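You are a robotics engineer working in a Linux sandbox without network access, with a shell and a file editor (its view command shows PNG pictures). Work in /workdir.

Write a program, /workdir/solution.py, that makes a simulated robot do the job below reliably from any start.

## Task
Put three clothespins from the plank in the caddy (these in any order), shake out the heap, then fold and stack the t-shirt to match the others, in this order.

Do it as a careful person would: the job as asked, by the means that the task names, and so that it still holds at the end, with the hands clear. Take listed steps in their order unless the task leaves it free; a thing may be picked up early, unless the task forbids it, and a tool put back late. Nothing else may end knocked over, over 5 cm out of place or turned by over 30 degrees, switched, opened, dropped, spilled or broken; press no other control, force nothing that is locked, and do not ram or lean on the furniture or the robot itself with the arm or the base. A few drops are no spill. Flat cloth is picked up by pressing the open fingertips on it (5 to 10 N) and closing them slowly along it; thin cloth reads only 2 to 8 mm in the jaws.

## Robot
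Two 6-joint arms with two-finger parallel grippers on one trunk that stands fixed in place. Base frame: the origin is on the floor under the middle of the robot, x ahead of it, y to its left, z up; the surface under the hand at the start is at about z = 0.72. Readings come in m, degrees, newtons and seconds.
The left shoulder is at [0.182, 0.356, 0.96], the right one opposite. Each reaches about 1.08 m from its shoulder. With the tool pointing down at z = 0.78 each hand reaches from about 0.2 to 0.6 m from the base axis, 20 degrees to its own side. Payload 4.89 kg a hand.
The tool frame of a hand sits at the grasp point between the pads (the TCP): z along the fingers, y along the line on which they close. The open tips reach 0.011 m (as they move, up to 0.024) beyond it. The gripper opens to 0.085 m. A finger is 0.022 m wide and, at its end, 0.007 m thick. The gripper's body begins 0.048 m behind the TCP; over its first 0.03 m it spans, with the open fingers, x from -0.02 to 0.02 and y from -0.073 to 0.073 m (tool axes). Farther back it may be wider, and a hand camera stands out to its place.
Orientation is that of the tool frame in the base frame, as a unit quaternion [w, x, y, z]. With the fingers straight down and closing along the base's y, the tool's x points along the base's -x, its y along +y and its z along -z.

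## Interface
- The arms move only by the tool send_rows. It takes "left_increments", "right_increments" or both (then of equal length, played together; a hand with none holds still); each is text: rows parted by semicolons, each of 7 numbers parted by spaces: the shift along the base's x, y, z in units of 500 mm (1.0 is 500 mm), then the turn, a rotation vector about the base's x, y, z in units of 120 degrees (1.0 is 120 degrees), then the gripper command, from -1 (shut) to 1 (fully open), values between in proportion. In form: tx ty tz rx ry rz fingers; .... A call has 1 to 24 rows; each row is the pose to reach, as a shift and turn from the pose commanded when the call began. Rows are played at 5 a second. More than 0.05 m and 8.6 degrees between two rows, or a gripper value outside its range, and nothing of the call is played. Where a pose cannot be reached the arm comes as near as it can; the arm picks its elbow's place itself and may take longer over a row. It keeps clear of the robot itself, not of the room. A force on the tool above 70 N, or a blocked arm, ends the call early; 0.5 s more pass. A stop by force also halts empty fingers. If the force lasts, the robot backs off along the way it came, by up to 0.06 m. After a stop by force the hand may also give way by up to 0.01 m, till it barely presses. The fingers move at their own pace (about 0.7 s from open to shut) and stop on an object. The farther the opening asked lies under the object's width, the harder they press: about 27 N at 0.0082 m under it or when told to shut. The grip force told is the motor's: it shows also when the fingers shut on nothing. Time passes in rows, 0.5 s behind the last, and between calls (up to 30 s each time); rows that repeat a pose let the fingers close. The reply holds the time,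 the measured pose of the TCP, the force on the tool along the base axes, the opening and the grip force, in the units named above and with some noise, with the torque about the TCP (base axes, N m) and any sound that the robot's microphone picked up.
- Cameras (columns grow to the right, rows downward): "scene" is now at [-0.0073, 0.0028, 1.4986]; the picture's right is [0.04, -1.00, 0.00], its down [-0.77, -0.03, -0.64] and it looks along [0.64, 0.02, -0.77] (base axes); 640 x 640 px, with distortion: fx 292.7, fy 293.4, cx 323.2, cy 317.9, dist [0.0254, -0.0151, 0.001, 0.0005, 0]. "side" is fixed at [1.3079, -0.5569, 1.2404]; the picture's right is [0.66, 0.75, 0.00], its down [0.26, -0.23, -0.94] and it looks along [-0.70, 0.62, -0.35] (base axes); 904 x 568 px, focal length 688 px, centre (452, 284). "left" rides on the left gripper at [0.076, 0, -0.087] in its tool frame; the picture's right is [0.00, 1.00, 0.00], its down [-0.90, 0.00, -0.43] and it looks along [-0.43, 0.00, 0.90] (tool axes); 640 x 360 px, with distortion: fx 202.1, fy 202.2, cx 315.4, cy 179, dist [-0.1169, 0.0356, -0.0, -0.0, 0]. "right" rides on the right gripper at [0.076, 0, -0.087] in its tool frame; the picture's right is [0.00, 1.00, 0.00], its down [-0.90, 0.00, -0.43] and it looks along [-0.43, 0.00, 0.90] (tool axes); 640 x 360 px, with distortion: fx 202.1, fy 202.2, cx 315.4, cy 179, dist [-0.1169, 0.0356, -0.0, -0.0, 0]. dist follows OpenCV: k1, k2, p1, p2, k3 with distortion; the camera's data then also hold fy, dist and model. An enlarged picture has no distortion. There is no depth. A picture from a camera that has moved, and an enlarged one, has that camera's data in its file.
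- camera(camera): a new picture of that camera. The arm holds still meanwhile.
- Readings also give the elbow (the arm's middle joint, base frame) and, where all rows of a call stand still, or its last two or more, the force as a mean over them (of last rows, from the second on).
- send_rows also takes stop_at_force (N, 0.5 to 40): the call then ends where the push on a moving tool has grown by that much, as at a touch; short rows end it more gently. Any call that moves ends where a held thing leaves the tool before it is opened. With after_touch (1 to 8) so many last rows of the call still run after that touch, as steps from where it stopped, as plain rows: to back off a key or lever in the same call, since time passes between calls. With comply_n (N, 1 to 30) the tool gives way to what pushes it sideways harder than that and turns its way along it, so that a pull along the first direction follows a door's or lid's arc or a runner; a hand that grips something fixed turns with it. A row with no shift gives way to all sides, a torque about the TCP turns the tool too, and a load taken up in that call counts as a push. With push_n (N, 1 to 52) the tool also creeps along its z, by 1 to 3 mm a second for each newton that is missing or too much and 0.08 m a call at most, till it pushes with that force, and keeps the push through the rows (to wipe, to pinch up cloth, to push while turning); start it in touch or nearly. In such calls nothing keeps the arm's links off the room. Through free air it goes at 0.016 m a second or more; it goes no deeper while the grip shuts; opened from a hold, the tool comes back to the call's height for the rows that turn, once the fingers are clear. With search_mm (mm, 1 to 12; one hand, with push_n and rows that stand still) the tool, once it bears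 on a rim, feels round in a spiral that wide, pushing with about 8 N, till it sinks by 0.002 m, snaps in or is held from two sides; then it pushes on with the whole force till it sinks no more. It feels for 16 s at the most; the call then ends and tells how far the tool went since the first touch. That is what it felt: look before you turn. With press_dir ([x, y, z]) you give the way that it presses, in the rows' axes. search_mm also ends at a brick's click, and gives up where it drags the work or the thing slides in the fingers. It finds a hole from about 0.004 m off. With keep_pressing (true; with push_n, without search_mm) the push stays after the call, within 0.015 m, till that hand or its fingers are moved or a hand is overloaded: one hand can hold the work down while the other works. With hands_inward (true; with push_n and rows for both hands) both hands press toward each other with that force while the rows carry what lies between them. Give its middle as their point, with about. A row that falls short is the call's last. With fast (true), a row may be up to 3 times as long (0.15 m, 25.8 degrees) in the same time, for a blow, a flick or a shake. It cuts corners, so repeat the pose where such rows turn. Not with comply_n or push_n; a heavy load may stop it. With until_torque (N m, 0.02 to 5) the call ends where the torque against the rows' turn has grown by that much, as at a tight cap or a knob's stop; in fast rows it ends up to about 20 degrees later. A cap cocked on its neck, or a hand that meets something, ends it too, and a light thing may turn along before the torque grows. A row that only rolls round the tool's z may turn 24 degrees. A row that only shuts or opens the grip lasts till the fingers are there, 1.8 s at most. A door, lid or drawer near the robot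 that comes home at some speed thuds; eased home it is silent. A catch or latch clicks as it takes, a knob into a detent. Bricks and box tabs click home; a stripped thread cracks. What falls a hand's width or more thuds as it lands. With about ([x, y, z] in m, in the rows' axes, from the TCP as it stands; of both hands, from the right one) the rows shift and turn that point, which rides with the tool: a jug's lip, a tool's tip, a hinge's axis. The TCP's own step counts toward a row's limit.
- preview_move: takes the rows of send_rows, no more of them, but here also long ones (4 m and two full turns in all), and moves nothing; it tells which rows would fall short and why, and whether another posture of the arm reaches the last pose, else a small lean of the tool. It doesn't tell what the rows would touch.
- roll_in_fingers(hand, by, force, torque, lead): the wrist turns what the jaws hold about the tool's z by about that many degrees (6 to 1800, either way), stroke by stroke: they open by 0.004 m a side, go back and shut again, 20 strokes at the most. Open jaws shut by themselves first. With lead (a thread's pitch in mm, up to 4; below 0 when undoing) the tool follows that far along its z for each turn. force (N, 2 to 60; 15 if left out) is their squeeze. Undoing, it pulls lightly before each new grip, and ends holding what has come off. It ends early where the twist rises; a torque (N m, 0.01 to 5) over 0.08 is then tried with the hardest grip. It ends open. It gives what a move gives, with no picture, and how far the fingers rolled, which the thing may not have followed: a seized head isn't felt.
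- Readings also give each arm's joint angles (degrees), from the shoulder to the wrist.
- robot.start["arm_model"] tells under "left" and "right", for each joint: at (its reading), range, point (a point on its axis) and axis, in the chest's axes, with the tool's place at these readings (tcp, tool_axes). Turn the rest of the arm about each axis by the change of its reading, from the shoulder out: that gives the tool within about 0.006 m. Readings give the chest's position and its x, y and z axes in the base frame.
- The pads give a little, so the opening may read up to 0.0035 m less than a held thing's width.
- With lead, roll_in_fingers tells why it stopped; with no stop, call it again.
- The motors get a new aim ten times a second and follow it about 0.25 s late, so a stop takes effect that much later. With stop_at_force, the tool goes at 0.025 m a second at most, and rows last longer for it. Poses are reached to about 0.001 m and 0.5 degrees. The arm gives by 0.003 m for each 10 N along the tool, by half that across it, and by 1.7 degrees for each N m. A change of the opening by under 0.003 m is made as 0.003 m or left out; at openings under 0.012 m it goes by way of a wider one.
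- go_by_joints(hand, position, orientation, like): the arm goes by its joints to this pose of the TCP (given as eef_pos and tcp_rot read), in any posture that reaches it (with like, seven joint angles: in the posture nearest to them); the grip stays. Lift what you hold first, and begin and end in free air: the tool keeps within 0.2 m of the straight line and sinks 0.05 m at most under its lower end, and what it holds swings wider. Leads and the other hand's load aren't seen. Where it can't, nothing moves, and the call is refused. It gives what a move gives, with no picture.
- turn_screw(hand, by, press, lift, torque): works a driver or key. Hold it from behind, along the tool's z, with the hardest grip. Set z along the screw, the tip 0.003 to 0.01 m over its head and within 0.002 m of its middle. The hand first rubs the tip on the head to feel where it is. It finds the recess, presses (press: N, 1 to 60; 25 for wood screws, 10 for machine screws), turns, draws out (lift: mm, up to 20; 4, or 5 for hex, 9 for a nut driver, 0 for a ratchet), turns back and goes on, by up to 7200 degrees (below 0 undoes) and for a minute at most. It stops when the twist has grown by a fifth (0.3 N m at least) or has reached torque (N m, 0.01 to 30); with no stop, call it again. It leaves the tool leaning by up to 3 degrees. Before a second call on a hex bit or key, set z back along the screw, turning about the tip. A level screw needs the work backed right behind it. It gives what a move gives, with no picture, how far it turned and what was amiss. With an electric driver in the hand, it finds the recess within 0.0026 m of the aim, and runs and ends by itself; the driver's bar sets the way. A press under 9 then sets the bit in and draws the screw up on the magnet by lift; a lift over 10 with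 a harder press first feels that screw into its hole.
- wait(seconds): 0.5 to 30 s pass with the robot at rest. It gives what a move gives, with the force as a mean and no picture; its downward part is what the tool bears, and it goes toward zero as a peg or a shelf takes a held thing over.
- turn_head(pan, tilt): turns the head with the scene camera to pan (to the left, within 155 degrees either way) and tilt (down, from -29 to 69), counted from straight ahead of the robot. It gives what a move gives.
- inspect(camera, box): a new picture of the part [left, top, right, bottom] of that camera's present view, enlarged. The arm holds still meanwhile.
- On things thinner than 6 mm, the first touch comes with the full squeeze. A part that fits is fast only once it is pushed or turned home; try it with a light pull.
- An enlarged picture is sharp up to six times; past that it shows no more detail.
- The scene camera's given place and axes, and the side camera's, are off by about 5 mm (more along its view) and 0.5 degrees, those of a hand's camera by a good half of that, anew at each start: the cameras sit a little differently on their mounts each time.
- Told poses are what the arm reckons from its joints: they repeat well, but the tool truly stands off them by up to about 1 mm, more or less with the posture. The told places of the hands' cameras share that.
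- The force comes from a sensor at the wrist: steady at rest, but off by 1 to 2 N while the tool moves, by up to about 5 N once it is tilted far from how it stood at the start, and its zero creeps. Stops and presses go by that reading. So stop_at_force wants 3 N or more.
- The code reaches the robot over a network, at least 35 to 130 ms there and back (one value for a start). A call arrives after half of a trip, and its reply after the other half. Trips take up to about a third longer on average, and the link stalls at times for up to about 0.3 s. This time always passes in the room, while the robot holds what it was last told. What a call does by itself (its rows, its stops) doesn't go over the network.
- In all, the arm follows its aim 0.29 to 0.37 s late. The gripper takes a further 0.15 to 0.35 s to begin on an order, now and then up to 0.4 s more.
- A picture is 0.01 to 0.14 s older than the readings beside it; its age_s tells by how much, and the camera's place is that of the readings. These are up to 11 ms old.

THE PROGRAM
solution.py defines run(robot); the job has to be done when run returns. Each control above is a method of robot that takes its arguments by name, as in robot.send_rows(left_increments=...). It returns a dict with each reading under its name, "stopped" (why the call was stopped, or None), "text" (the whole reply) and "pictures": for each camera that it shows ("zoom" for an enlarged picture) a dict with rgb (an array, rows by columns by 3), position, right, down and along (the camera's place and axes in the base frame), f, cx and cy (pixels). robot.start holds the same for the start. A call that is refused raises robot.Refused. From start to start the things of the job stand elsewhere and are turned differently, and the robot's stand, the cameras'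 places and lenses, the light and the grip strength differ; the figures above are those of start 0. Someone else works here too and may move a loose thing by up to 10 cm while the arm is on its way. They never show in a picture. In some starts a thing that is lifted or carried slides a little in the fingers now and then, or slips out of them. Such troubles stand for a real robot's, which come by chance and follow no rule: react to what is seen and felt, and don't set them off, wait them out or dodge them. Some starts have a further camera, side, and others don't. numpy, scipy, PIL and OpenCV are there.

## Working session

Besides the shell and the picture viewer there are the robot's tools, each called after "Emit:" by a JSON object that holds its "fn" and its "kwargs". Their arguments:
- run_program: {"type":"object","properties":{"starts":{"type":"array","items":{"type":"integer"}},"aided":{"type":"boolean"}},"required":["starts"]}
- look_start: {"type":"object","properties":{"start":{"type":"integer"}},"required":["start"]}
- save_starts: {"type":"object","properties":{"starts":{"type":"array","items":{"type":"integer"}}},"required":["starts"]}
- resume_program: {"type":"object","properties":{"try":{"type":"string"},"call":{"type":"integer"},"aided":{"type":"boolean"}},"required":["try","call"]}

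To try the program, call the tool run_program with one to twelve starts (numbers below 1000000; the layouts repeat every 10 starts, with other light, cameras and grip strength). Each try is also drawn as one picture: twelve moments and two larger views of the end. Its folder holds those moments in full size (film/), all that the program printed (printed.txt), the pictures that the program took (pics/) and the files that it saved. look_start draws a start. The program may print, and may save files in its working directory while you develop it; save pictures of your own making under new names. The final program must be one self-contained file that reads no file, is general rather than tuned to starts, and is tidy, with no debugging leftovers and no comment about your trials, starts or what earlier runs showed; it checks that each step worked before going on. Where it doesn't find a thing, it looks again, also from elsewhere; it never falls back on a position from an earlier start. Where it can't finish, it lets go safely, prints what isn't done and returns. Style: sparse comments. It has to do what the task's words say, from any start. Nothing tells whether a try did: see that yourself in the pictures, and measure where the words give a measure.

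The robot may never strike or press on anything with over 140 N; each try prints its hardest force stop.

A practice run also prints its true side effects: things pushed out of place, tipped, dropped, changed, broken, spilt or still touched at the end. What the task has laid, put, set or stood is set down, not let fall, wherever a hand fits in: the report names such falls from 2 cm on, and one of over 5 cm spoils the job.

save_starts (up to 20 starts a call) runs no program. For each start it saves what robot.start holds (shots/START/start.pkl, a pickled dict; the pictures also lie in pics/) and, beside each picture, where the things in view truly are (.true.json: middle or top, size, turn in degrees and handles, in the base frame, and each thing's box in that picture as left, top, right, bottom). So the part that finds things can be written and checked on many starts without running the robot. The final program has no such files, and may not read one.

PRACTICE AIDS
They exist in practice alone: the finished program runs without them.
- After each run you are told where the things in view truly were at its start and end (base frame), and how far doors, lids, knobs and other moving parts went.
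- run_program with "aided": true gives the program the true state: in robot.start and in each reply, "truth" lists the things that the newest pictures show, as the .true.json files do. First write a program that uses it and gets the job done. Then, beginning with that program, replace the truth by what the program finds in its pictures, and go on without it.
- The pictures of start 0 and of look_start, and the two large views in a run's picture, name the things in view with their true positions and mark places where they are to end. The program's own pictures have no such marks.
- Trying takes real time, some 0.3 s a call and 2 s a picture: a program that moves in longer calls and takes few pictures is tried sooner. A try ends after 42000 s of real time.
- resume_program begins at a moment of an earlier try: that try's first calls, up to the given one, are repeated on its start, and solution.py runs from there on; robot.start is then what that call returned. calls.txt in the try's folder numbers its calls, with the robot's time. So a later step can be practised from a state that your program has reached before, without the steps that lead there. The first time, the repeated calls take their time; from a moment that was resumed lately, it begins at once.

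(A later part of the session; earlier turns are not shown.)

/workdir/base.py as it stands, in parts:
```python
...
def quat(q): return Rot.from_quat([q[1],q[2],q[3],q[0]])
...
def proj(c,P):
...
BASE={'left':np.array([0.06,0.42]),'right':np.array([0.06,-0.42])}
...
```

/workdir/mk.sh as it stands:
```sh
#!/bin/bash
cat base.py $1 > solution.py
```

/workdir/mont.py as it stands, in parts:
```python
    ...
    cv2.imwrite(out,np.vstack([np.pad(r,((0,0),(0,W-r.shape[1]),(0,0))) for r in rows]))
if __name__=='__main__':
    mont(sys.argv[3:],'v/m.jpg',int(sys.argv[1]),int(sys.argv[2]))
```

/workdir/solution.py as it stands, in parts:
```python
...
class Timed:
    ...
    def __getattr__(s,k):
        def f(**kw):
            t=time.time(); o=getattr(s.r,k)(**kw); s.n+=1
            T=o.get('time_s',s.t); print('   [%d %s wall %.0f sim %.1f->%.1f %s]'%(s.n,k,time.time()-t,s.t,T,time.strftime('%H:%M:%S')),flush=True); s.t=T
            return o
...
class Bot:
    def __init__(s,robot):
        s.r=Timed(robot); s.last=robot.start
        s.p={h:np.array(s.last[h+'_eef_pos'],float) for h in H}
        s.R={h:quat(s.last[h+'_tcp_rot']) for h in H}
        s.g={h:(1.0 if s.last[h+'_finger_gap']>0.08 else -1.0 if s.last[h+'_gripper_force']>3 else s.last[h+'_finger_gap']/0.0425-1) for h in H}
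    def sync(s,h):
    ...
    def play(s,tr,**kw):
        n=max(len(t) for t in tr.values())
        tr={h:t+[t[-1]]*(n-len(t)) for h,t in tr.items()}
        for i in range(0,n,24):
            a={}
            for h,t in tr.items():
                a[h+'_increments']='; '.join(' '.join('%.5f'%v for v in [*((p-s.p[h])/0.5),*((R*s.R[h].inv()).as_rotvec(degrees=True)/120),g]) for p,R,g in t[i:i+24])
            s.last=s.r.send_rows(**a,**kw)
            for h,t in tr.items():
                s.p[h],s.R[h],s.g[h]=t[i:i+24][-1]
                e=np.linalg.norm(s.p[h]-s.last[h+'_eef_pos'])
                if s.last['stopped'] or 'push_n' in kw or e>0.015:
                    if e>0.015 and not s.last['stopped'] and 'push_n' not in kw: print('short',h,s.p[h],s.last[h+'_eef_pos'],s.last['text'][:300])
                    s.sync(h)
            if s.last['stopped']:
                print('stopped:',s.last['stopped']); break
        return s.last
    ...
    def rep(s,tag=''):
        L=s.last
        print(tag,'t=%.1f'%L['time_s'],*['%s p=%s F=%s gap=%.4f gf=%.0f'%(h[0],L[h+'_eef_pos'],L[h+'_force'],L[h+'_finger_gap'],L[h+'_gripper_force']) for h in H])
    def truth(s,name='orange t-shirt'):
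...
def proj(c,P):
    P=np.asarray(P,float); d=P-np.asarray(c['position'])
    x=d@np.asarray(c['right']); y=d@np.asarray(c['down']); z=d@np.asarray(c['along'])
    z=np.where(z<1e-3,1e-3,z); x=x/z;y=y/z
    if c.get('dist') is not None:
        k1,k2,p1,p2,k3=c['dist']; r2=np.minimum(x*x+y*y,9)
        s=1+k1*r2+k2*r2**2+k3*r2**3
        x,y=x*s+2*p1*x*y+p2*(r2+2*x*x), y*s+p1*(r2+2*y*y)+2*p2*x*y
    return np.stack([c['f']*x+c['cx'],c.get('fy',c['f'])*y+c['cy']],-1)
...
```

View /workdir/v/m.jpg

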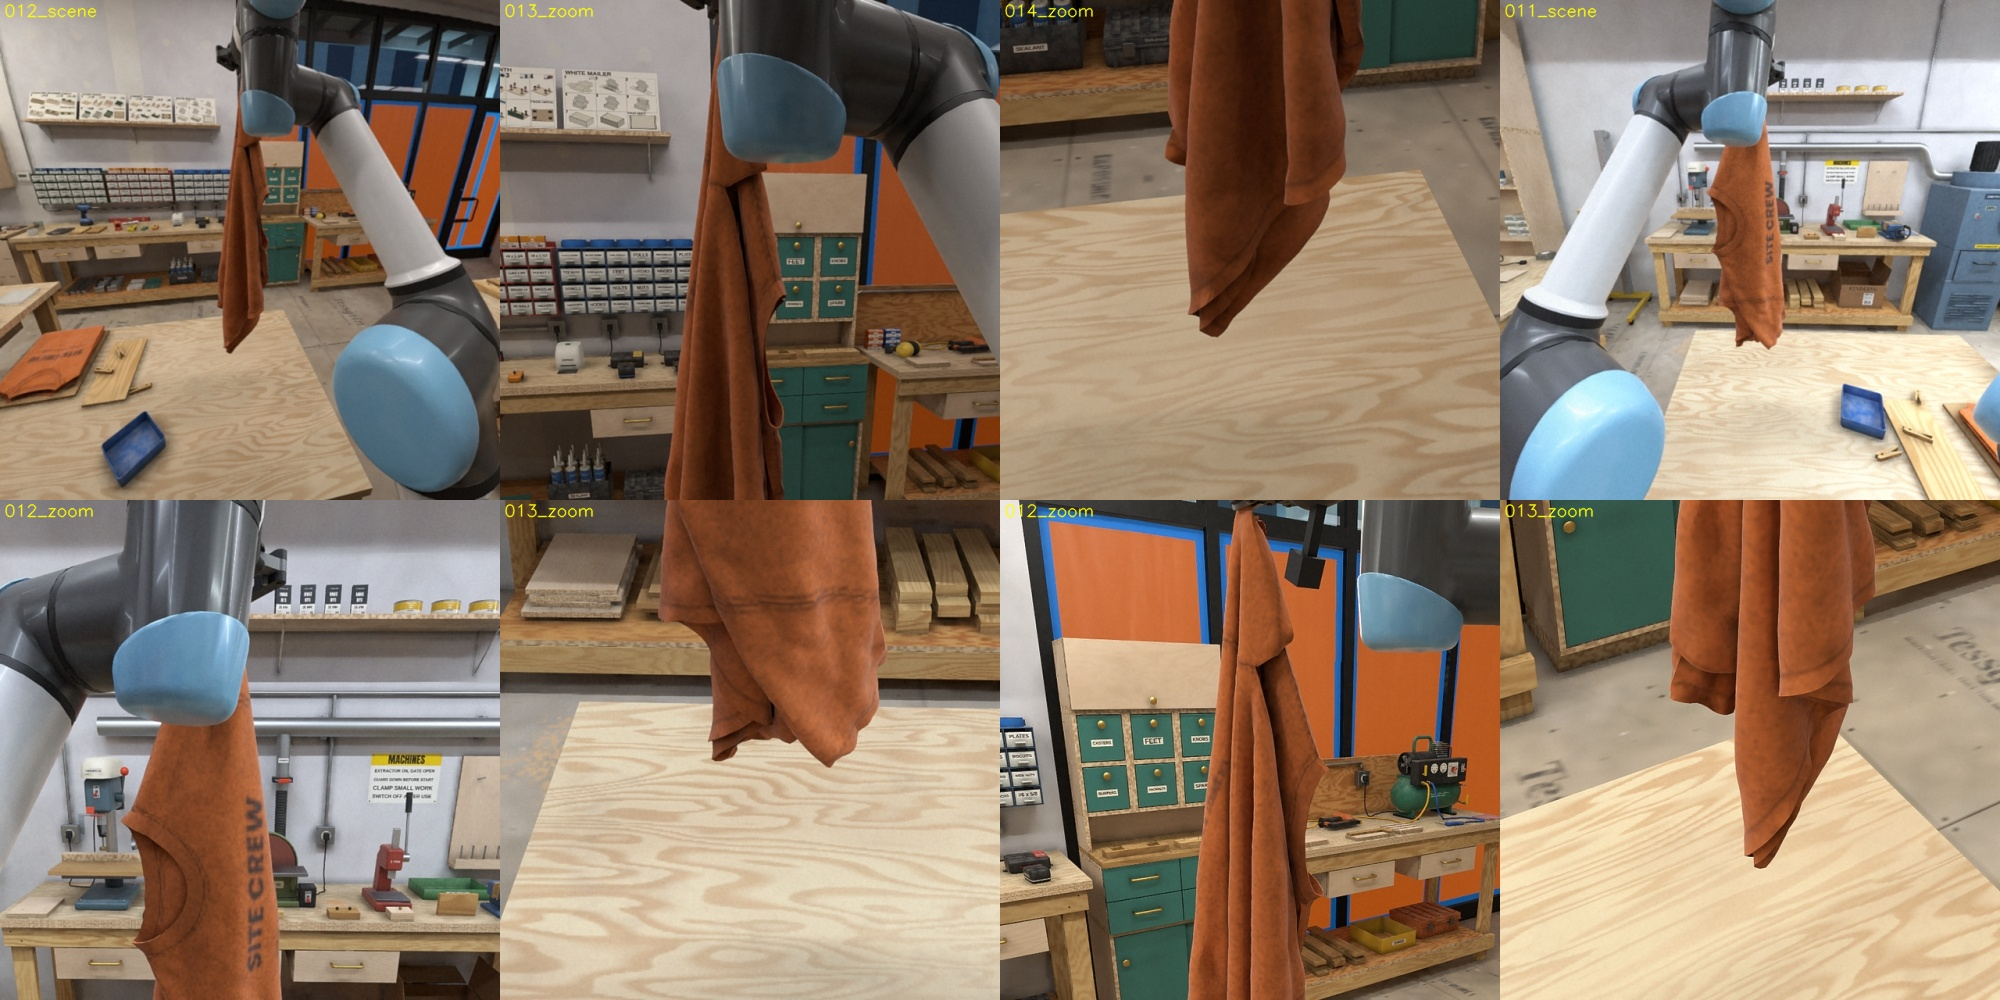

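```bash
cd /workdir; python3 - <<'EOF'
from lib import *
from base import *
def ik(h,p,R):
    M=R.as_matrix(); z=M[:,2]; s=1 if h=='right' else -1
    C=p-0.242*z; d=C[:2]-BASE[h]; phi=np.arctan2(d[1],d[0])-s*np.arcsin(0.134/np.hypot(*d))
    r=np.array([np.cos(phi),np.sin(phi),0]); n=np.array([-r[1],r[0],0]); a=np.cross(z,n); a/=np.linalg.norm(a)
    W=C-0.1*a; u=(W[:2]-BASE[h])@r[:2]; w=W[2]-0.96; D=np.hypot(u,w)
    el=np.degrees(np.arccos(np.clip((D*D-.425**2-.392**2)/(2*.425*.392),-1,1)))
    q6=np.degrees(np.arctan2(np.cross(-M[:,0],a)@z,-M[:,0]@a))
    return np.degrees(phi),D,el,np.degrees(np.arcsin(z@n)),q6
for s in (0,1,3):
    d=pickle.load(open(f'shots/{s}/start.pkl','rb'))
    for h in H: print(h,np.round(ik(h,np.array(d[h+'_eef_pos']),quat(d[h+'_tcp_rot'])),3),d[h+'_joint angles'])
print(np.round(ik('left',np.array([0.6186, 0.0127, 1.6838]),quat([0.654, 0.002, 0.757, -0.003])),3),[36.8, 35.0, 0.0, 2.1, 116.8, 126.0, 6.2])
print(np.round(ik('left',np.array([0.7995, 0.6994, 1.0004]),quat([-0.13, 0.0, 0.992, -0.001])),3),[-28.3, 56.5, 0.0, 24.3, 67.5, 96.9, -27.5])
for s in range(20):
    d=pickle.load(open(f'shots/{s}/start.pkl','rb')); t=json.load(open(f'shots/{s}/pics/000_scene.true.json'))['things']
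    c=[x for x in t if x['name']=='orange t-shirt'][0]['centre']; out=[]
    for cam in ('scene','right' if c[1]<0 else 'left'):
        pic=d['pictures'][cam]; im=pic['rgb'].astype(float)+1
        def st(P):
            uv=proj(pic,P).astype(int); ok=(uv[:,0]>0)&(uv[:,0]<640)&(uv[:,1]>0)&(uv[:,1]<im.shape[0]); v=im[uv[ok,1],uv[ok,0]]
            return np.round(np.percentile(v[:,0]/v[:,1],[5,50,95]),2),np.round(np.median(v[:,2]/v[:,1]),2),np.round(np.median(v[:,1])) 
        g=np.random.default_rng(0).uniform(-1,1,(300,3))
        try: out.append((st(np.array([c[0],c[1],.78])+g*[.03,.03,0]),st(np.array([0.55,c[1]-np.sign(c[1])*.27,.72])+g*[.1,.05,0])))
        except Exception as e: pass
    print(s,*[' '.join(str(x) for y in o for x in y)+' |' for o in out])
EOF
```

```text
left [ 62.451   0.427 117.21    0.    -62.566] [-62.5, -16.9, 0.0, 117.3, 100.4, 90.0, -62.6]
right [ 22.511   0.613  82.752   0.106 -22.511] [22.6, 14.1, 0.0, 82.7, 96.9, 90.0, 22.6]
left [ 15.051   0.581  89.372   0.    -15.28 ] [-15.1, 10.2, 0.0, 89.3, 99.5, 90.0, -15.2]
right [ 7.863  0.541 97.162  0.    -7.863] [7.9, 9.8, 0.0, 97.1, 106.9, 90.0, 7.9]
left [-27.459   0.635  77.989   0.     27.459] [27.5, 20.0, 0.0, 78.0, 98.0, 90.0, 27.5]
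right [-27.472   0.571  91.472   0.     27.472] [-27.5, 5.6, 0.0, 91.5, 97.2, 90.0, -27.5]
[-36.75    0.817   2.401  35.89    6.208] [36.8, 35.0, 0.0, 2.1, 116.8, 126.0, 6.2]
[ 28.319   0.799  24.338   6.92  -27.513] [-28.3, 56.5, 0.0, 24.3, 67.5, 96.9, -27.5]
0 [1.75 1.89 2.15] 0.55 85.0 [1.14 1.16 1.19] 0.8 154.0 | [1.66 1.75 1.92] 0.59 77.0 [1.07 1.1  1.13] 0.83 144.0 |
1 [1.69 1.83 1.97] 0.57 82.0 [1.08 1.1  1.11] 0.85 201.0 | [1.69 1.76 1.87] 0.6 93.0 [1.09 1.11 1.13] 0.85 192.0 |
2 [1.59 1.68 1.87] 0.59 121.0 [1.04 1.06 1.1 ] 0.84 222.0 | [1.68 1.75 1.95] 0.57 112.0 [1.07 1.1  1.14] 0.83 208.0 |
3 [1.62 1.69 1.88] 0.6 120.0 [1.02 1.05 1.08] 0.89 234.0 | [1.61 1.66 1.75] 0.59 127.0 [1.   1.02 1.06] 0.89 248.0 |
4 [1.7  1.77 2.  ] 0.58 98.0 [1.09 1.11 1.13] 0.85 179.0 | [1.62 1.76 1.96] 0.53 82.0 [1.05 1.08 1.12] 0.81 162.0 |
5 [1.93 2.01 2.5 ] 0.49 74.0 [1.2  1.22 1.26] 0.76 156.0 | [1.82 1.99 2.23] 0.52 77.0 [1.19 1.21 1.25] 0.79 158.0 |
6 [1.06 1.78 2.03] 0.56 86.0 [1.12 1.13 1.15] 0.8 170.0 | [1.67 1.76 1.94] 0.55 95.0 [1.06 1.07 1.1 ] 0.82 190.0 |
7 [1.73 1.79 2.07] 0.55 115.0 [1.09 1.12 1.16] 0.81 216.0 | [1.67 1.82 2.03] 0.55 106.0 [1.1  1.13 1.17] 0.82 204.0 |
8 [1.78 1.83 1.97] 0.51 99.0 [1.12 1.14 1.17] 0.77 196.0 | [1.68 1.83 1.97] 0.54 101.0 [1.1  1.13 1.18] 0.79 211.0 |
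9 [1.72 1.81 1.98] 0.55 91.0 [1.06 1.08 1.1 ] 0.84 194.0 | [1.72 1.83 1.95] 0.56 82.0 [1.1  1.12 1.15] 0.81 169.0 |
10 [1.57 1.69 1.89] 0.59 88.0 [1.03 1.05 1.07] 0.85 183.0 | [1.66 1.75 1.89] 0.59 84.0 [1.09 1.11 1.14] 0.82 169.0 |
11 [1.68 1.82 1.96] 0.55 69.0 [1.06 1.08 1.11] 0.83 174.0 | [1.62 1.75 1.86] 0.58 75.0 [1.05 1.07 1.09] 0.83 183.0 |
12 [1.64 1.73 2.03] 0.59 106.0 [1.05 1.07 1.11] 0.85 204.0 | [1.17 1.81 2.04] 0.56 86.0 [1.1  1.13 1.17] 0.82 181.0 |
13 [1.82 1.9  2.18] 0.54 86.0 [1.13 1.14 1.16] 0.81 181.0 | [2.08 2.16 2.31] 0.49 83.0 [1.28 1.31 1.34] 0.75 167.0 |
14 [1.68 1.73 1.8 ] 0.57 109.0 [1.06 1.09 1.12] 0.84 183.0 | [1.77 1.85 2.15] 0.53 90.0 [1.11 1.13 1.18] 0.8 163.0 |
15 [1.71 1.76 1.98] 0.57 80.0 [1.05 1.07 1.1 ] 0.85 182.0 | [1.61 1.75 1.83] 0.6 100.0 [1.08 1.1  1.14] 0.85 201.0 |
16 [1.69 1.83 2.03] 0.56 92.0 [1.1  1.11 1.13] 0.85 195.0 | [1.76 1.82 2.  ] 0.56 92.0 [1.09 1.1  1.12] 0.85 190.0 |
17 [1.74 1.85 2.05] 0.52 82.0 [1.11 1.13 1.17] 0.8 160.0 | [1.69 1.89 2.15] 0.52 90.0 [1.12 1.14 1.18] 0.8 188.0 |
18 [1.73 1.8  1.88] 0.57 112.0 [1.1  1.12 1.15] 0.84 189.0 | [1.68 1.77 1.97] 0.55 89.0 [1.06 1.08 1.11] 0.84 160.0 |
19 [1.76 1.87 2.25] 0.51 80.0 [1.09 1.11 1.14] 0.79 187.0 | [1.71 1.8  1.94] 0.55 99.0 [1.09 1.12 1.15] 0.78 213.0 |
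```

```bash
cd /workdir; cat > base.py <<'EOF'
import numpy as np, cv2, time, json
from scipy.spatial.transform import Rotation as Rot
H=('left','right'); OTHER={'left':'right','right':'left'}; SIDE={'left':1,'right':-1}
BASE={'left':np.array([0.06,0.42,0.96]),'right':np.array([0.06,-0.42,0.96])}
TZ=0.72
def log(*a):
    with open('log.txt','a') as f: print(*a,file=f)
def quat(q): return Rot.from_quat([q[1],q[2],q[3],q[0]])
DOWN=Rot.from_matrix(np.diag([-1.,1,-1]))
def down(yaw=0,pitch=0,roll=0):
    return Rot.from_euler('z',yaw,degrees=True)*Rot.from_euler('x',roll,degrees=True)*Rot.from_euler('y',-pitch,degrees=True)*DOWN
def unit(v): v=np.asarray(v,float); return v/np.maximum(np.linalg.norm(v,axis=-1,keepdims=True),1e-9)
def span(h,P,z):
    C=P-0.242*z-BASE[h]; rho=np.maximum(np.hypot(C[...,0],C[...,1]),0.135)
    phi=np.arctan2(C[...,1],C[...,0])+SIDE[h]*np.arcsin(0.134/rho)
    r=np.stack([np.cos(phi),np.sin(phi),0*phi],-1); n=np.stack([-r[...,1],r[...,0],0*phi],-1)
    W=C-0.1*unit(np.cross(z,n)); u=(W*r).sum(-1)
    return np.hypot(u,W[...,2])*np.sign(u+0.05)
def lean(h,P,R,far=0.79):
    d=P[:,:2]-BASE[h][:2]; phi=np.arctan2(d[:,1],d[:,0])+SIDE[h]*np.arcsin(0.134/np.maximum(np.hypot(*d.T),0.2))
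    ax=np.stack([np.sin(phi),-np.cos(phi),0*phi],-1); t=np.radians(np.arange(-40,111,1.0))
    z=R.apply([0,0,1.])[:,None]; k=ax[:,None]; c=np.cos(t)[None,:,None]; s=np.sin(t)[None,:,None]
    D=span(h,P[:,None],z*c+np.cross(k,z)*s+k*(k*z).sum(-1,keepdims=True)*(1-c))
    cost=np.abs(t)[None]+25*np.maximum(D-far,0)+300*np.maximum(D-0.812,0)+100*np.maximum(0.17-D,0)
    return Rot.from_rotvec(ax*t[cost.argmin(1)][:,None])*R
def tip(gap): return 0.024+0.05715*(np.sqrt(1-(gap/0.1143-0.094)**2)-1)
def G(gap): return float(np.clip(gap/0.0425-1,-1,1))
class Timed:
    def __init__(s,r): s.r=r; s.start=r.start; s.Refused=r.Refused; s.t=r.start.get('time_s',0); s.n=0
    def __getattr__(s,k):
        def f(**kw):
            t=time.time(); o=getattr(s.r,k)(**kw); s.n+=1
            T=o.get('time_s',s.t); log('   [%d %s wall %.0f sim %.1f->%.1f %s]'%(s.n,k,time.time()-t,s.t,T,time.strftime('%H:%M:%S'))); s.t=T
            return o
        return f
class Bot:
    def __init__(s,robot):
        s.r=Timed(robot); s.last=dict(robot.start)
        if 'time_s' not in s.last: s.last.update(s.r.wait(seconds=0.5))
        s.p={};s.R={};s.B={}
        for h in H: s.sync(h); s.B[h]=s.R[h]
        s.g={h:(1.0 if s.last[h+'_finger_gap']>0.08 else -1.0 if s.last[h+'_gripper_force']>3 else G(s.last[h+'_finger_gap'])) for h in H}
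    def sync(s,h):
        s.p[h]=np.array(s.last[h+'_eef_pos'],float); s.R[h]=quat(s.last[h+'_tcp_rot'])
    def play(s,tr,**kw):
        n=max(len(t) for t in tr.values())
        for i in range(0,n,24):
            a={}
            for h,t in tr.items():
                a[h+'_increments']='; '.join(' '.join('%.5f'%v for v in [*((p-s.p[h])/0.5),*((R*s.R[h].inv()).as_rotvec(degrees=True)/120),g]) for p,R,g in t[i:i+24])
            s.last=s.r.send_rows(**a,**kw)
            for h,t in tr.items():
                s.p[h],s.R[h],s.g[h]=t[i:i+24][-1]
                e=np.linalg.norm(s.p[h]-s.last[h+'_eef_pos'])
                if s.last['stopped'] or 'push_n' in kw or e>0.02:
                    if e>0.02 and not s.last['stopped'] and 'push_n' not in kw: log('short',h,s.p[h],s.last['text'])
                    s.sync(h)
            if s.last['stopped']:
                log('stopped:',s.last['stopped']); break
        return s.last
    def path(s,goals,step=0.045,turn=8,hold=0,raw=False,**kw):
        hands=sorted({h for g in goals for h in g})
        cur={h:(s.p[h],s.B[h],s.g[h]) for h in hands}; tr={h:[] for h in hands}; prev={h:(s.p[h],s.R[h]) for h in hands}
        for g in goals:
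            nx={}
            for h in hands:
                q=list(g.get(h,()))+[None]*3
                nx[h]=(cur[h][0] if q[0] is None else np.array(q[0],float),cur[h][1] if q[1] is None else q[1],cur[h][2] if q[2] is None else q[2])
            rv={h:(nx[h][1]*cur[h][1].inv()).as_rotvec(degrees=True) for h in hands}
            n=int(max(1,g.get('n',1) if 0 else 1,*[np.ceil(max(np.linalg.norm(nx[h][0]-cur[h][0])/step,np.linalg.norm(rv[h])/turn)-1e-6) for h in hands]))
            u=np.arange(1,n+1)[:,None]/n; seg={}
            for h in hands:
                P=cur[h][0]+u*(nx[h][0]-cur[h][0]); R=Rot.from_rotvec(rv[h]*u,degrees=True)*cur[h][1]
                seg[h]=(P,R if raw else lean(h,P,R),cur[h][2]+u[:,0]*(nx[h][2]-cur[h][2]))
            for k in range(n):
                dv={h:(seg[h][1][k]*prev[h][1].inv()).as_rotvec(degrees=True) for h in hands}
                m=int(max(1,*[np.ceil(np.linalg.norm(dv[h])/(25 if kw.get('fast') else 8.4)) for h in hands]))
                for h in hands:
                    for j in range(1,m+1):
                        tr[h].append((prev[h][0]+j/m*(seg[h][0][k]-prev[h][0]),Rot.from_rotvec(dv[h]*j/m,degrees=True)*prev[h][1],seg[h][2][k]))
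                    prev[h]=tr[h][-1][:2]
            cur=nx
        for h in hands: tr[h]+=[tr[h][-1]]*hold; s.B[h]=cur[h][1]
        return s.play(tr,**kw)
    def go(s,h,p=None,R=None,g=None,**kw): return s.path([{h:(p,R,g)}],**kw)
    def fast(s,goals,step=0.1,**kw): return s.path(goals,step=step,turn=20,fast=True,**kw)
    def rep(s,tag=''):
        L=s.last
        log(tag,'t=%.1f'%L['time_s'],*['%s p=%s F=%s gap=%.4f gf=%.0f'%(h[0],L[h+'_eef_pos'],L[h+'_force'],L[h+'_finger_gap'],L[h+'_gripper_force']) for h in H])
    def truth(s,name='orange t-shirt'):
        for t in s.last.get('truth',[]):
            if t['name']==name: log(t); return t
    def cam(s,*cs):
        for c in cs: s.last={**s.last,**s.r.camera(camera=c)}
        return s.last['pictures'][cs[-1]]
    def pinch_pose(s,h,xy,yaw,z=TZ,gap=0.05,tol=30):
        best=None
        for dy in np.arange(-tol,tol+1,10):
          for flip in (0,180):
            y=yaw+dy+flip; rel=(y-radial(h,xy)+180)%360-180
            if abs(rel)>135: continue
            for pitch in (0,10,20,28,35,-10,-20,-28,-35):
                R=down(y,pitch); zz=R.apply([0,0,1.]); p=np.array([xy[0],xy[1],z+0.011*abs(np.sin(np.radians(pitch)))])-zz*0.024
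                D=span(h,p,zz); c=abs(dy)*0.7+abs(pitch)+abs(rel)*0.05+2000*max(D-0.79,0)+1e5*max(D-0.812,0)+2000*max(0.17-D,0)
                if best is None or c<best[0]: best=(c,p,R,D)
        log('pinch pose',h,np.round(xy,3),round(best[0]),round(float(best[3]),3))
        return best[1],best[2]
    def pinch(s,jobs,gap=0.05,press=0.001,z=TZ,tol=30,up=0.07,via=None):
        P={h:s.pinch_pose(h,xy,yaw,z,gap,tol) for h,(xy,yaw) in jobs.items()}
        at=lambda h,w,dz: P[h][0]+P[h][1].apply([0,0,1.])*(0.024-tip(w))+[0,0,dz]
        s.fast((via or [])+[{h:(at(h,gap,up),P[h][1],G(gap)) for h in P}])
        goals=[{h:(at(h,gap,dz),) for h in P} for dz in (up-0.04,0.012,0.003,-press,-press)]
        goals+=[{h:(at(h,w,-press),None,G(w)) for h in P} for w in np.linspace(gap,0,6)[1:]]
        s.path(goals,raw=True,hold=2); s.rep('pinched')
def proj(c,P):
    P=np.asarray(P,float); d=P-np.asarray(c['position'])
    x=d@np.asarray(c['right']); y=d@np.asarray(c['down']); z=d@np.asarray(c['along'])
    z=np.where(z<1e-3,1e-3,z); x=x/z;y=y/z
    if c.get('dist') is not None:
        k1,k2,p1,p2,k3=c['dist']; r2=np.minimum(x*x+y*y,9)
        s=1+k1*r2+k2*r2**2+k3*r2**3
        x,y=x*s+2*p1*x*y+p2*(r2+2*x*x), y*s+p1*(r2+2*y*y)+2*p2*x*y
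    return np.stack([c['f']*x+c['cx'],c.get('fy',c['f'])*y+c['cy']],-1)
def zoom(b,cam,c,pts,m=5):
    uv=proj(c,np.array(pts)); h,w=c['rgb'].shape[:2]
    lo=np.clip(uv.min(0)-m,0,[w-20,h-20]); hi=np.clip(uv.max(0)+m,20,[w,h])
    o=b.r.inspect(camera=cam,box=[int(lo[0]),int(lo[1]),int(hi[0]),int(hi[1])]); b.last={**b.last,**o}
    return o['pictures']['zoom']
def radial(h,p):
    d=np.array(p[:2])-BASE[h][:2]; return np.degrees(np.arctan2(d[1],d[0]))
def ang(d): return float(np.degrees(np.arctan2(d[1],d[0])))
# heap centre -> near edge, far edge, table end, nearest obstacle
LAY={0:((.668,-.204),.31,1.14,-.39,.17),1:((.589,-.317),.21,1.04,-.5,.15),2:((.626,-.714),.25,1.07,-.86,-.105),3:((.785,.112),.255,1.08,.31,-.275),
4:((.687,-.353),.3,1.13,-.5,.105),5:((.586,-.268),.3,1.13,-.46,.205),6:((.784,.017),.26,1.09,.2,-.54),7:((.627,-.486),.26,1.08,-.65,-.02),8:((.693,-.237),.31,1.13,-.39,.33),9:((.596,-.39),.22,1.04,-.5,.13)}
def layout(c): return min(LAY,key=lambda k:np.hypot(*(np.array(LAY[k][0])-c[:2])))
EOF
cat > e3.py <<'EOF'
def run(robot):
    b=Bot(robot)
    t=b.truth(); c=np.array(t['centre']); s=np.array(t['own_corners'][2])
    k=layout(c); _,xn,xf,ye,yo=LAY[k]
    h='right' if ye<0 else 'left'; o=OTHER[h]; sg=SIDE[h]
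    yc=yo+sg*0.3
    if abs(ye-yo)>0.7: yc=yo+sg*0.36
    def snap(tag,z=1.3):
        sc=b.cam('scene'); log(tag); t=b.truth()
        zoom(b,'scene',sc,[[x,y,zz] for x in (xn+.05,1.0) for y in (yc-.4,yc+.4) for zz in (TZ,z)]); return t
    b.r.turn_head(pan=ang([0.65,yc]),tilt=42.)
    b.fast([{o:([0.4,-sg*0.62,1.05],)}])
    b.pinch({h:(s[:2],ang((s-c)[:2]))},gap=0.07,up=0.16)
    top=np.array([0.62,yc+sg*0.02,1.58])
    b.fast([{h:([s[0],s[1],1.0],)},{h:(top,down(radial(h,top),50))}])
    b.fast([{h:(top+[0,0,dz],)} for dz in (-.07,0,-.07,0)],hold=2); b.rep('shaken')
    b.path([{h:(top+[0,0,-.09],)},{h:(top+[0,sg*.28,-.36],down(0,20))}],step=0.07,turn=15,fast=True)
    t=snap('tip laid',0.8); A=np.array(t['own_corners'][0])
    b.pinch({o:(A[:2]+[0,sg*0.02],90)},tol=60)
    def pair(x,w,z,Ro=None,y=yc): return {h:([x,y+sg*w/2,z],Ro),o:([x,y-sg*w/2,z],Ro)}
    b.fast([{o:(b.p[o]+[0,0,0.15],)},pair(0.72,0.72,1.28,down(0))],hold=1); b.rep('diag')
    b.fast([pair(0.72,0.72,z) for z in (1.36,1.28,1.36,1.28)],hold=2); b.rep('diag shaken')
    snap('diag')
    b.fast([pair(0.75,0.72,1.2),pair(0.47,0.72,0.93),{o:([0.42,yc-sg*0.15,0.78],)}],step=0.07)
    b.go(o,g=G(0.06),hold=1)
    b.fast([{o:(b.p[o]+[0,0,.12],)},{o:([0.5,yc-sg*0.45,1.0],)}])
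    t=snap('diag laid',0.9); D=np.array(t['own_corners'][3])
    d=unit((np.array(t['centre'])-D)[:2])
    b.pinch({o:(D[:2]+0.02*d,ang(d))},tol=60)
    x0=xn+0.62 if h=='right' else xn+0.2
    b.fast([{o:(b.p[o]+[0,0,0.15],)},pair(0.62,0.56,1.36,down(0))],hold=1); b.rep('BD')
    b.fast([pair(0.62,0.6,z) for z in (1.44,1.34,1.44,1.34)],hold=2)
    for w in np.arange(0.6,0.76,0.015):
        b.path([pair(0.62,w,1.34)],hold=2); b.rep('w=%.3f'%w)
        f=(b.last['right_force'][1]-b.last['left_force'][1])/2
        if w==0.6: f0=f
        if f-f0>3: break
    snap('BD',1.4)
    if h=='right': pts=[pair(xn+.7,w,1.33),pair(xn+.68,w,1.27),pair(xn+.13,w,0.76)]
    else: pts=[pair(xn+.04,w,1.33),pair(xn+.06,w,1.27),pair(xn+.6,w,0.76)]
    b.fast(pts[:1],hold=2); b.path(pts[1:]); b.rep('laid')
    snap('held flat',0.8)
    b.path([{q:(None,None,G(0.05)) for q in H}],hold=1)
    b.fast([{q:(b.p[q]+[0,0,.1],) for q in H},{q:([0.45,SIDE[q]*0.25+yc+SIDE[q]*0.3,1.3],None,1) for q in H}])
    snap('flat',0.73); b.cam('left','right')
    print(b.last['time_s'])
EOF
./mk.sh e3.py; cat > mock.py <<'EOF'
import pickle,json,sys,numpy as np,runpy
from scipy.spatial.transform import Rotation as Rot
from base import span,quat
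class Mock:
    class Refused(Exception): pass
    def __init__(s,n):
        s.start=pickle.load(open(f'shots/{n}/start.pkl','rb')); s.start['truth']=json.load(open(f'shots/{n}/pics/000_scene.true.json'))['things']; s.st=dict(s.start); s.bad=0
    def send_rows(s,**kw):
        for h in('left','right'):
            if h+'_increments' in kw:
                rows=np.array([[float(v) for v in r.split()] for r in kw[h+'_increments'].split(';')]); assert len(rows)<=24
                p0=np.array(s.st[h+'_eef_pos']);R0=quat(s.st[h+'_tcp_rot']);pp,RR=p0,R0;k=3 if kw.get('fast') else 1
                for r in rows:
                    p=p0+r[:3]*.5;R=Rot.from_rotvec(r[3:6]*120,degrees=True)*R0
                    assert np.linalg.norm(p-pp)<=.05*k and np.degrees((R*RR.inv()).magnitude())<=8.6*k,(p,pp,np.degrees((R*RR.inv()).magnitude())); pp,RR=p,R
                    D=span(h,p,R.apply([0,0,1.]))
                    if not .13<D<.817: print('  unreachable',h,p.round(2),D.round(3))
                q=R.as_quat(); s.st[h+'_eef_pos']=list(p); s.st[h+'_tcp_rot']=[q[3],*q[:3]]
        s.st['time_s']+=len(rows)*.2+.7
        return dict(s.st)
    def camera(s,camera): return {'pictures':s.start['pictures'],'truth':s.start['truth']}
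    def inspect(s,camera,box): return {'pictures':{'zoom':s.start['pictures'][camera]},'truth':s.start['truth']}
    def __getattr__(s,k): return lambda **kw: dict(s.st)
if __name__=='__main__':
    for n in sys.argv[1:]: print('start',n); runpy.run_path('solution.py')['run'](Mock(n))
EOF
python3 mock.py 0 1 2 3 4 5 6 7 8 9 2>&1 | uniq | head -60; rm -f log.txt
```

```text
start 0
63.59999999999997
start 1
63.59999999999997
start 2
  unreachable left [ 0.67 -0.55  0.84] 0.88
  unreachable left [ 0.69 -0.64  0.83] 0.97
  unreachable left [ 0.71 -0.73  0.81] 1.059
  unreachable left [ 0.71 -0.73  0.8 ] 1.063
  unreachable left [ 0.71 -0.73  0.79] 1.069
  unreachable left [ 0.71 -0.73  0.78] 1.08
  unreachable left [ 0.71 -0.73  0.77] 1.094
  unreachable left [ 0.71 -0.73  0.76] 1.094
  unreachable left [ 0.71 -0.73  0.75] 1.095
  unreachable left [ 0.71 -0.73  0.74] 1.095
  unreachable left [ 0.71 -0.73  0.74] 1.094
  unreachable left [ 0.71 -0.73  0.74] 1.093
  unreachable left [ 0.71 -0.73  0.78] 1.068
  unreachable left [ 0.71 -0.73  0.82] 1.057
  unreachable left [ 0.71 -0.73  0.89] 1.051
  unreachable left [ 0.71 -0.65  0.94] 0.983
  unreachable left [ 0.71 -0.57  0.99] 0.918
  unreachable left [ 0.72 -0.49  1.04] 0.857
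  unreachable left [ 0.63 -0.57  0.86] 0.875
  unreachable left [ 0.65 -0.66  0.84] 0.968
  unreachable left [ 0.67 -0.76  0.81] 1.062
  unreachable left [ 0.67 -0.76  0.8 ] 1.065
  unreachable left [ 0.67 -0.76  0.79] 1.072
  unreachable left [ 0.67 -0.76  0.78] 1.083
  unreachable left [ 0.67 -0.76  0.77] 1.097
  unreachable left [ 0.67 -0.76  0.76] 1.098
  unreachable left [ 0.67 -0.76  0.75] 1.098
  unreachable left [ 0.67 -0.76  0.74] 1.099
  unreachable left [ 0.67 -0.76  0.74] 1.098
  unreachable left [ 0.67 -0.75  0.74] 1.097
  unreachable left [ 0.67 -0.75  0.74] 1.096
  unreachable left [ 0.67 -0.75  0.74] 1.097
  unreachable left [ 0.67 -0.75  0.78] 1.071
  unreachable left [ 0.67 -0.75  0.82] 1.059
  unreachable left [ 0.67 -0.75  0.89] 1.054
  unreachable left [ 0.66 -0.68  0.95] 0.986
  unreachable left [ 0.66 -0.61  1.01] 0.922
  unreachable left [ 0.65 -0.54  1.07] 0.862
  unreachable left [ 0.95 -0.09  1.33] 0.82
69.49999999999997
start 3
63.39999999999997
start 4
  unreachable left [ 0.77 -0.37  0.79] 0.824
  unreachable left [ 0.77 -0.37  0.77] 0.837
  unreachable left [ 0.77 -0.37  0.76] 0.838
  unreachable left [ 0.77 -0.37  0.75] 0.839
  unreachable left [ 0.77 -0.37  0.74] 0.839
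  unreachable left [ 0.77 -0.37  0.74] 0.838
  unreachable left [ 0.77 -0.37  0.74] 0.837
  unreachable left [ 0.72 -0.4   0.77] 0.824
  unreachable left [ 0.72 -0.4   0.76] 0.825
  unreachable left [ 0.72 -0.4   0.75] 0.826
  unreachable left [ 0.72 -0.4   0.74] 0.827
  unreachable left [ 0.72 -0.4   0.74] 0.826
```

Emit:
{"fn": "run_program", "kwargs": {"starts": [0,1,2,3,4,5,6,7,8,9], "aided": true}}

```text
start 0: the program ran to its end; ended at 77 s after 42 calls; force stops 0; side effects: none; picture: runs/005_start0/film.png
truly, at the start (base frame, m): clothespin middle [0.734, 0.301, 0.728], turned -76.0 degrees; peg tub top [0.521, 0.262, 0.724], turned -140.0 degrees; clothespin middle [0.834, 0.469, 0.742], turned -104.0 degrees; clothespin middle [0.934, 0.444, 0.742], turned 33.0 degrees; orange t-shirt middle [0.668, -0.204, 0.764], its own corners (two of the hem, then the upper outer ends) [[0.751, -0.159, 0.724], [0.666, -0.226, 0.722], [0.692, -0.054, 0.732], [0.755, -0.232, 0.721]], the middle of its top edge [0.554, -0.218, 0.724], 12% lying open
truly, at the end (base frame, m): clothespin middle [0.734, 0.301, 0.728], turned -76.0 degrees; peg tub top [0.516, 0.266, 0.724], turned -138.0 degrees; clothespin middle [0.834, 0.469, 0.742], turned -104.0 degrees; clothespin middle [0.934, 0.444, 0.742], turned 33.0 degrees; orange t-shirt middle [0.507, -0.061, 0.731], its own corners (two of the hem, then the upper outer ends) [[0.572, 0.251, 0.749], [0.835, -0.096, 0.723], [0.428, -0.45, 0.692], [0.449, 0.209, 0.721]], the middle of its top edge [0.549, -0.124, 0.726], 51% lying open
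76.2

start 1: the program ran to its end; ended at 70 s after 41 calls; force stops 0; side effects: none; picture: runs/005_start1/film.png
truly, at the start (base frame, m): clothespin middle [0.789, 0.293, 0.742], turned 89.0 degrees; peg tub top [0.489, 0.235, 0.724], turned 23.0 degrees; clothespin middle [0.968, 0.325, 0.728], turned -77.0 degrees; clothespin middle [0.875, 0.389, 0.729], turned 176.0 degrees; orange t-shirt middle [0.589, -0.317, 0.764], its own corners (two of the hem, then the upper outer ends) [[0.677, -0.282, 0.724], [0.585, -0.339, 0.722], [0.628, -0.171, 0.732], [0.673, -0.354, 0.721]], the middle of its top edge [0.474, -0.32, 0.724], 12% lying open; plank middle [0.759, 0.293, 0.727], turned 89.0 degrees; folded orange t-shirt middle [0.838, 0.592, 0.763], turned 90.0 degrees; folded orange t-shirt middle [0.821, 0.601, 0.743], turned 87.0 degrees; caddy middle [0.489, 0.235, 0.742], turned 23.0 degrees; shirt board middle [0.83, 0.596, 0.727], turned 88.0 degrees
truly, at the end (base frame, m): clothespin middle [0.789, 0.293, 0.742], turned 89.0 degrees; peg tub top [0.489, 0.235, 0.724], turned 23.0 degrees; clothespin middle [0.968, 0.325, 0.728], turned -77.0 degrees; clothespin middle [0.875, 0.389, 0.729], turned 176.0 degrees; orange t-shirt middle [0.385, -0.108, 0.732], its own corners (two of the hem, then the upper outer ends) [[0.41, 0.111, 0.733], [0.672, -0.087, 0.722], [0.319, -0.496, 0.737], [0.367, 0.172, 0.75]], the middle of its top edge [0.465, -0.186, 0.726], 43% lying open
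69.8

start 2: the program ran to its end; ended at 80 s after 44 calls; force stops 0; side effects: none; picture: runs/005_start2/film.png
truly, at the start (base frame, m): clothespin middle [0.796, -0.028, 0.742], turned 90.0 degrees; peg tub top [0.593, -0.027, 0.736], turned 172.0 degrees; clothespin middle [0.953, -0.016, 0.736], turned -4.0 degrees; clothespin middle [0.693, -0.163, 0.728], turned -152.0 degrees; orange t-shirt middle [0.626, -0.714, 0.764], its own corners (two of the hem, then the upper outer ends) [[0.72, -0.718, 0.724], [0.613, -0.731, 0.722], [0.723, -0.597, 0.732], [0.686, -0.782, 0.721]], the middle of its top edge [0.521, -0.667, 0.724], 12% lying open; caddy middle [0.59, -0.027, 0.754], turned 172.0 degrees; plank middle [0.766, -0.028, 0.727], turned 90.0 degrees; folded orange t-shirt middle [0.851, 0.253, 0.763], turned 94.0 degrees; folded orange t-shirt middle [0.834, 0.255, 0.743], turned 91.0 degrees; shirt board middle [0.842, 0.256, 0.727], turned 93.0 degrees
truly, at the end (base frame, m): clothespin middle [0.796, -0.028, 0.742], turned 90.0 degrees; peg tub top [0.593, -0.027, 0.736], turned 172.0 degrees; clothespin middle [0.953, -0.016, 0.736], turned -4.0 degrees; clothespin middle [0.693, -0.163, 0.728], turned -152.0 degrees; orange t-shirt middle [0.51, -0.471, 0.726], its own corners (two of the hem, then the upper outer ends) [[0.801, -0.19, 0.722], [0.828, -0.65, 0.722], [0.36, -0.818, 0.746], [0.397, -0.156, 0.744]], the middle of its top edge [0.483, -0.495, 0.726], 70% lying open
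79.3

start 3: the program ran to its end; ended at 74 s after 43 calls; force stops 0; side effects: none; picture: runs/005_start3/film.png
truly, at the start (base frame, m): clothespin middle [0.579, -0.501, 0.742], turned 66.0 degrees; peg tub top [0.655, -0.36, 0.724], turned -108.0 degrees; clothespin middle [0.528, -0.391, 0.728], turned 105.0 degrees; clothespin middle [0.716, -0.582, 0.739], turned -31.0 degrees; orange t-shirt middle [0.785, 0.112, 0.764], its own corners (two of the hem, then the upper outer ends) [[0.697, 0.078, 0.724], [0.789, 0.134, 0.722], [0.744, -0.034, 0.732], [0.702, 0.15, 0.721]], the middle of its top edge [0.9, 0.113, 0.724], 12% lying open; plank middle [0.545, -0.52, 0.727], turned -90.0 degrees; caddy middle [0.655, -0.36, 0.742], turned -108.0 degrees; folded orange t-shirt middle [0.508, -0.81, 0.763], turned -87.0 degrees; folded orange t-shirt middle [0.525, -0.814, 0.743], turned -89.0 degrees
truly, at the end (base frame, m): clothespin middle [0.579, -0.501, 0.742], turned 66.0 degrees; peg tub top [0.655, -0.36, 0.724], turned -108.0 degrees; clothespin middle [0.528, -0.391, 0.728], turned 105.0 degrees; clothespin middle [0.716, -0.582, 0.739], turned -31.0 degrees; orange t-shirt middle [0.694, 0.01, 0.724], its own corners (two of the hem, then the upper outer ends) [[0.389, -0.247, 0.725], [0.351, 0.18, 0.726], [0.836, 0.331, 0.656], [0.887, -0.303, 0.721]], the middle of its top edge [0.8, 0.037, 0.723], 78% lying open
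73.9

start 4: the program ran to its end; ended at 85 s after 42 calls; force stops 0; side effects: none; picture: runs/005_start4/film.png
truly, at the start (base frame, m): clothespin middle [0.657, 0.379, 0.728], turned 98.0 degrees; peg tub top [0.762, 0.198, 0.734], turned 64.0 degrees; clothespin middle [1.083, 0.337, 0.728], turned 11.0 degrees; clothespin middle [0.89, 0.293, 0.742], turned 86.0 degrees; orange t-shirt middle [0.687, -0.353, 0.764], its own corners (two of the hem, then the upper outer ends) [[0.781, -0.362, 0.724], [0.673, -0.37, 0.722], [0.789, -0.241, 0.732], [0.743, -0.424, 0.721]], the middle of its top edge [0.584, -0.302, 0.724], 12% lying open; caddy middle [0.762, 0.195, 0.753], turned 64.0 degrees; plank middle [0.86, 0.295, 0.727], turned 86.0 degrees
truly, at the end (base frame, m): clothespin middle [0.657, 0.379, 0.728], turned 98.0 degrees; peg tub top [0.762, 0.198, 0.734], turned 64.0 degrees; clothespin middle [1.083, 0.337, 0.728], turned 11.0 degrees; clothespin middle [0.89, 0.293, 0.742], turned 86.0 degrees; orange t-shirt middle [0.501, -0.108, 0.731], its own corners (two of the hem, then the upper outer ends) [[0.533, 0.165, 0.722], [0.827, -0.169, 0.734], [0.414, -0.497, 0.739], [0.429, 0.149, 0.722]], the middle of its top edge [0.553, -0.174, 0.726], 51% lying open
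84.2

start 5: the program ran to its end; ended at 79 s after 42 calls; force stops 0; side effects: none; picture: runs/005_start5/film.png
truly, at the start (base frame, m): clothespin middle [1.087, 0.194, 0.728], turned 176.0 degrees; peg tub top [0.701, 0.302, 0.737], turned 126.0 degrees; clothespin middle [0.873, 0.238, 0.728], turned -36.0 degrees; clothespin middle [0.88, 0.38, 0.742], turned 89.0 degrees; orange t-shirt middle [0.586, -0.268, 0.764], its own corners (two of the hem, then the upper outer ends) [[0.679, -0.284, 0.724], [0.571, -0.284, 0.722], [0.697, -0.164, 0.732], [0.637, -0.343, 0.721]], the middle of its top edge [0.488, -0.209, 0.724], 12% lying open
truly, at the end (base frame, m): clothespin middle [1.087, 0.194, 0.728], turned 176.0 degrees; peg tub top [0.701, 0.302, 0.737], turned 126.0 degrees; clothespin middle [0.873, 0.238, 0.728], turned -36.0 degrees; clothespin middle [0.88, 0.38, 0.742], turned 89.0 degrees; orange t-shirt middle [0.467, 0.015, 0.736], its own corners (two of the hem, then the upper outer ends) [[0.486, 0.239, 0.722], [0.698, 0.065, 0.722], [0.417, -0.381, 0.732], [0.443, 0.282, 0.731]], the middle of its top edge [0.56, -0.055, 0.726], 32% lying open
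78.9

start 6: the program ran to its end; ended at 69 s after 41 calls; force stops 0; side effects: none; picture: runs/005_start6/film.png
truly, at the start (base frame, m): clothespin middle [0.311, -0.368, 0.728], turned 148.0 degrees; clothespin middle [0.326, -0.452, 0.728], turned 164.0 degrees; clothespin middle [0.551, -0.615, 0.742], turned -89.0 degrees; orange t-shirt middle [0.784, 0.017, 0.764], its own corners (two of the hem, then the upper outer ends) [[0.692, 0.039, 0.724], [0.8, 0.032, 0.722], [0.668, -0.08, 0.732], [0.738, 0.095, 0.721]], the middle of its top edge [0.879, -0.048, 0.724], 12% lying open; plank middle [0.581, -0.614, 0.727], turned -89.0 degrees; folded orange t-shirt middle [0.474, -0.88, 0.763], turned -89.0 degrees
truly, at the end (base frame, m): clothespin middle [0.311, -0.368, 0.728], turned 148.0 degrees; peg tub top [0.835, -0.808, 0.724], turned 100.0 degrees; clothespin middle [0.326, -0.452, 0.728], turned 164.0 degrees; clothespin middle [0.551, -0.615, 0.742], turned -89.0 degrees; orange t-shirt middle [0.712, -0.194, 0.726], its own corners (two of the hem, then the upper outer ends) [[0.389, -0.458, 0.723], [0.378, 0.025, 0.725], [0.883, 0.158, 0.73], [0.874, -0.498, 0.735]], the middle of its top edge [0.751, -0.173, 0.722], 73% lying open
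68.8

start 7: the program ran to its end; ended at 83 s after 48 calls; force stops 0; side effects: crew tee on the floor; picture: runs/005_start7/film.png
truly, at the start (base frame, m): clothespin middle [0.631, 0.135, 0.728], turned 63.0 degrees; peg tub top [0.48, 0.06, 0.724], turned -13.0 degrees; clothespin middle [1.026, 0.162, 0.728], turned 108.0 degrees; clothespin middle [0.831, 0.126, 0.742], turned 75.0 degrees; orange t-shirt middle [0.627, -0.486, 0.764], its own corners (two of the hem, then the upper outer ends) [[0.721, -0.486, 0.724], [0.614, -0.504, 0.722], [0.719, -0.365, 0.732], [0.689, -0.552, 0.721]], the middle of its top edge [0.52, -0.443, 0.724], 12% lying open; caddy middle [0.48, 0.06, 0.742], turned -13.0 degrees
truly, at the end (base frame, m): clothespin middle [0.631, 0.135, 0.728], turned 63.0 degrees; peg tub top [0.488, 0.048, 0.724], turned -10.0 degrees; clothespin middle [1.026, 0.162, 0.728], turned 108.0 degrees; clothespin middle [0.831, 0.126, 0.742], turned 75.0 degrees; orange t-shirt middle [0.398, -0.712, 0.054], its own corners (two of the hem, then the upper outer ends) [[0.37, -0.72, 0.001], [0.303, -0.704, 0.026], [0.37, -0.781, 0.053], [0.384, -0.766, 0.001]], the middle of its top edge [0.5, -0.719, 0.005], 9% lying open
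83.0

start 8: the program ran to its end; ended at 78 s after 41 calls; force stops 0; side effects: none; picture: runs/005_start8/film.png
truly, at the start (base frame, m): clothespin middle [1.018, 0.379, 0.729], turned -94.0 degrees; peg tub top [0.458, 0.45, 0.724], turned -15.0 degrees; clothespin middle [0.862, 0.458, 0.742], turned 105.0 degrees; clothespin middle [0.888, 0.24, 0.728], turned -157.0 degrees; orange t-shirt middle [0.693, -0.237, 0.764], its own corners (two of the hem, then the upper outer ends) [[0.788, -0.236, 0.724], [0.681, -0.256, 0.722], [0.783, -0.115, 0.732], [0.757, -0.302, 0.721]], the middle of its top edge [0.586, -0.198, 0.724], 12% lying open; caddy middle [0.458, 0.45, 0.742], turned -15.0 degrees; plank middle [0.834, 0.417, 0.727], turned 84.0 degrees
truly, at the end (base frame, m): clothespin middle [1.018, 0.379, 0.729], turned -94.0 degrees; peg tub top [0.458, 0.45, 0.724], turned -15.0 degrees; clothespin middle [0.862, 0.458, 0.742], turned 105.0 degrees; clothespin middle [0.888, 0.24, 0.728], turned -157.0 degrees; orange t-shirt middle [0.509, 0.039, 0.731], its own corners (two of the hem, then the upper outer ends) [[0.601, 0.294, 0.722], [0.835, -0.021, 0.722], [0.427, -0.355, 0.747], [0.456, 0.31, 0.728]], the middle of its top edge [0.554, -0.023, 0.726], 51% lying open
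77.0

start 9: the program ran to its end; ended at 83 s after 47 calls; force stops 1, the hardest at 73 N; side effects: crew tee on the floor; picture: runs/005_start9/film.png
truly, at the start (base frame, m): clothespin middle [0.997, 0.338, 0.728], turned -7.0 degrees; peg tub top [0.617, 0.221, 0.734], turned -69.0 degrees; clothespin middle [0.846, 0.253, 0.742], turned -74.0 degrees; clothespin middle [0.794, 0.314, 0.742], turned 83.0 degrees; orange t-shirt middle [0.596, -0.39, 0.764], its own corners (two of the hem, then the upper outer ends) [[0.691, -0.389, 0.724], [0.584, -0.409, 0.722], [0.686, -0.268, 0.732], [0.66, -0.455, 0.721]], the middle of its top edge [0.489, -0.351, 0.724], 12% lying open; caddy middle [0.617, 0.219, 0.752], turned -69.0 degrees; plank middle [0.764, 0.318, 0.727], turned 83.0 degrees; folded orange t-shirt middle [0.812, 0.601, 0.763], turned 98.0 degrees; folded orange t-shirt middle [0.796, 0.598, 0.743], turned 96.0 degrees; shirt board middle [0.804, 0.604, 0.727], turned 97.0 degrees
truly, at the end (base frame, m): clothespin middle [0.997, 0.338, 0.728], turned -7.0 degrees; peg tub top [0.617, 0.221, 0.734], turned -69.0 degrees; clothespin middle [0.846, 0.253, 0.742], turned -74.0 degrees; clothespin middle [0.794, 0.314, 0.742], turned 83.0 degrees; orange t-shirt middle [0.344, -0.587, 0.035], its own corners (two of the hem, then the upper outer ends) [[0.417, -0.511, 0.002], [0.258, -0.594, 0.002], [0.217, -0.62, 0.007], [0.421, -0.544, 0.001]], the middle of its top edge [0.327, -0.61, 0.015], 16% lying open
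82.4
```

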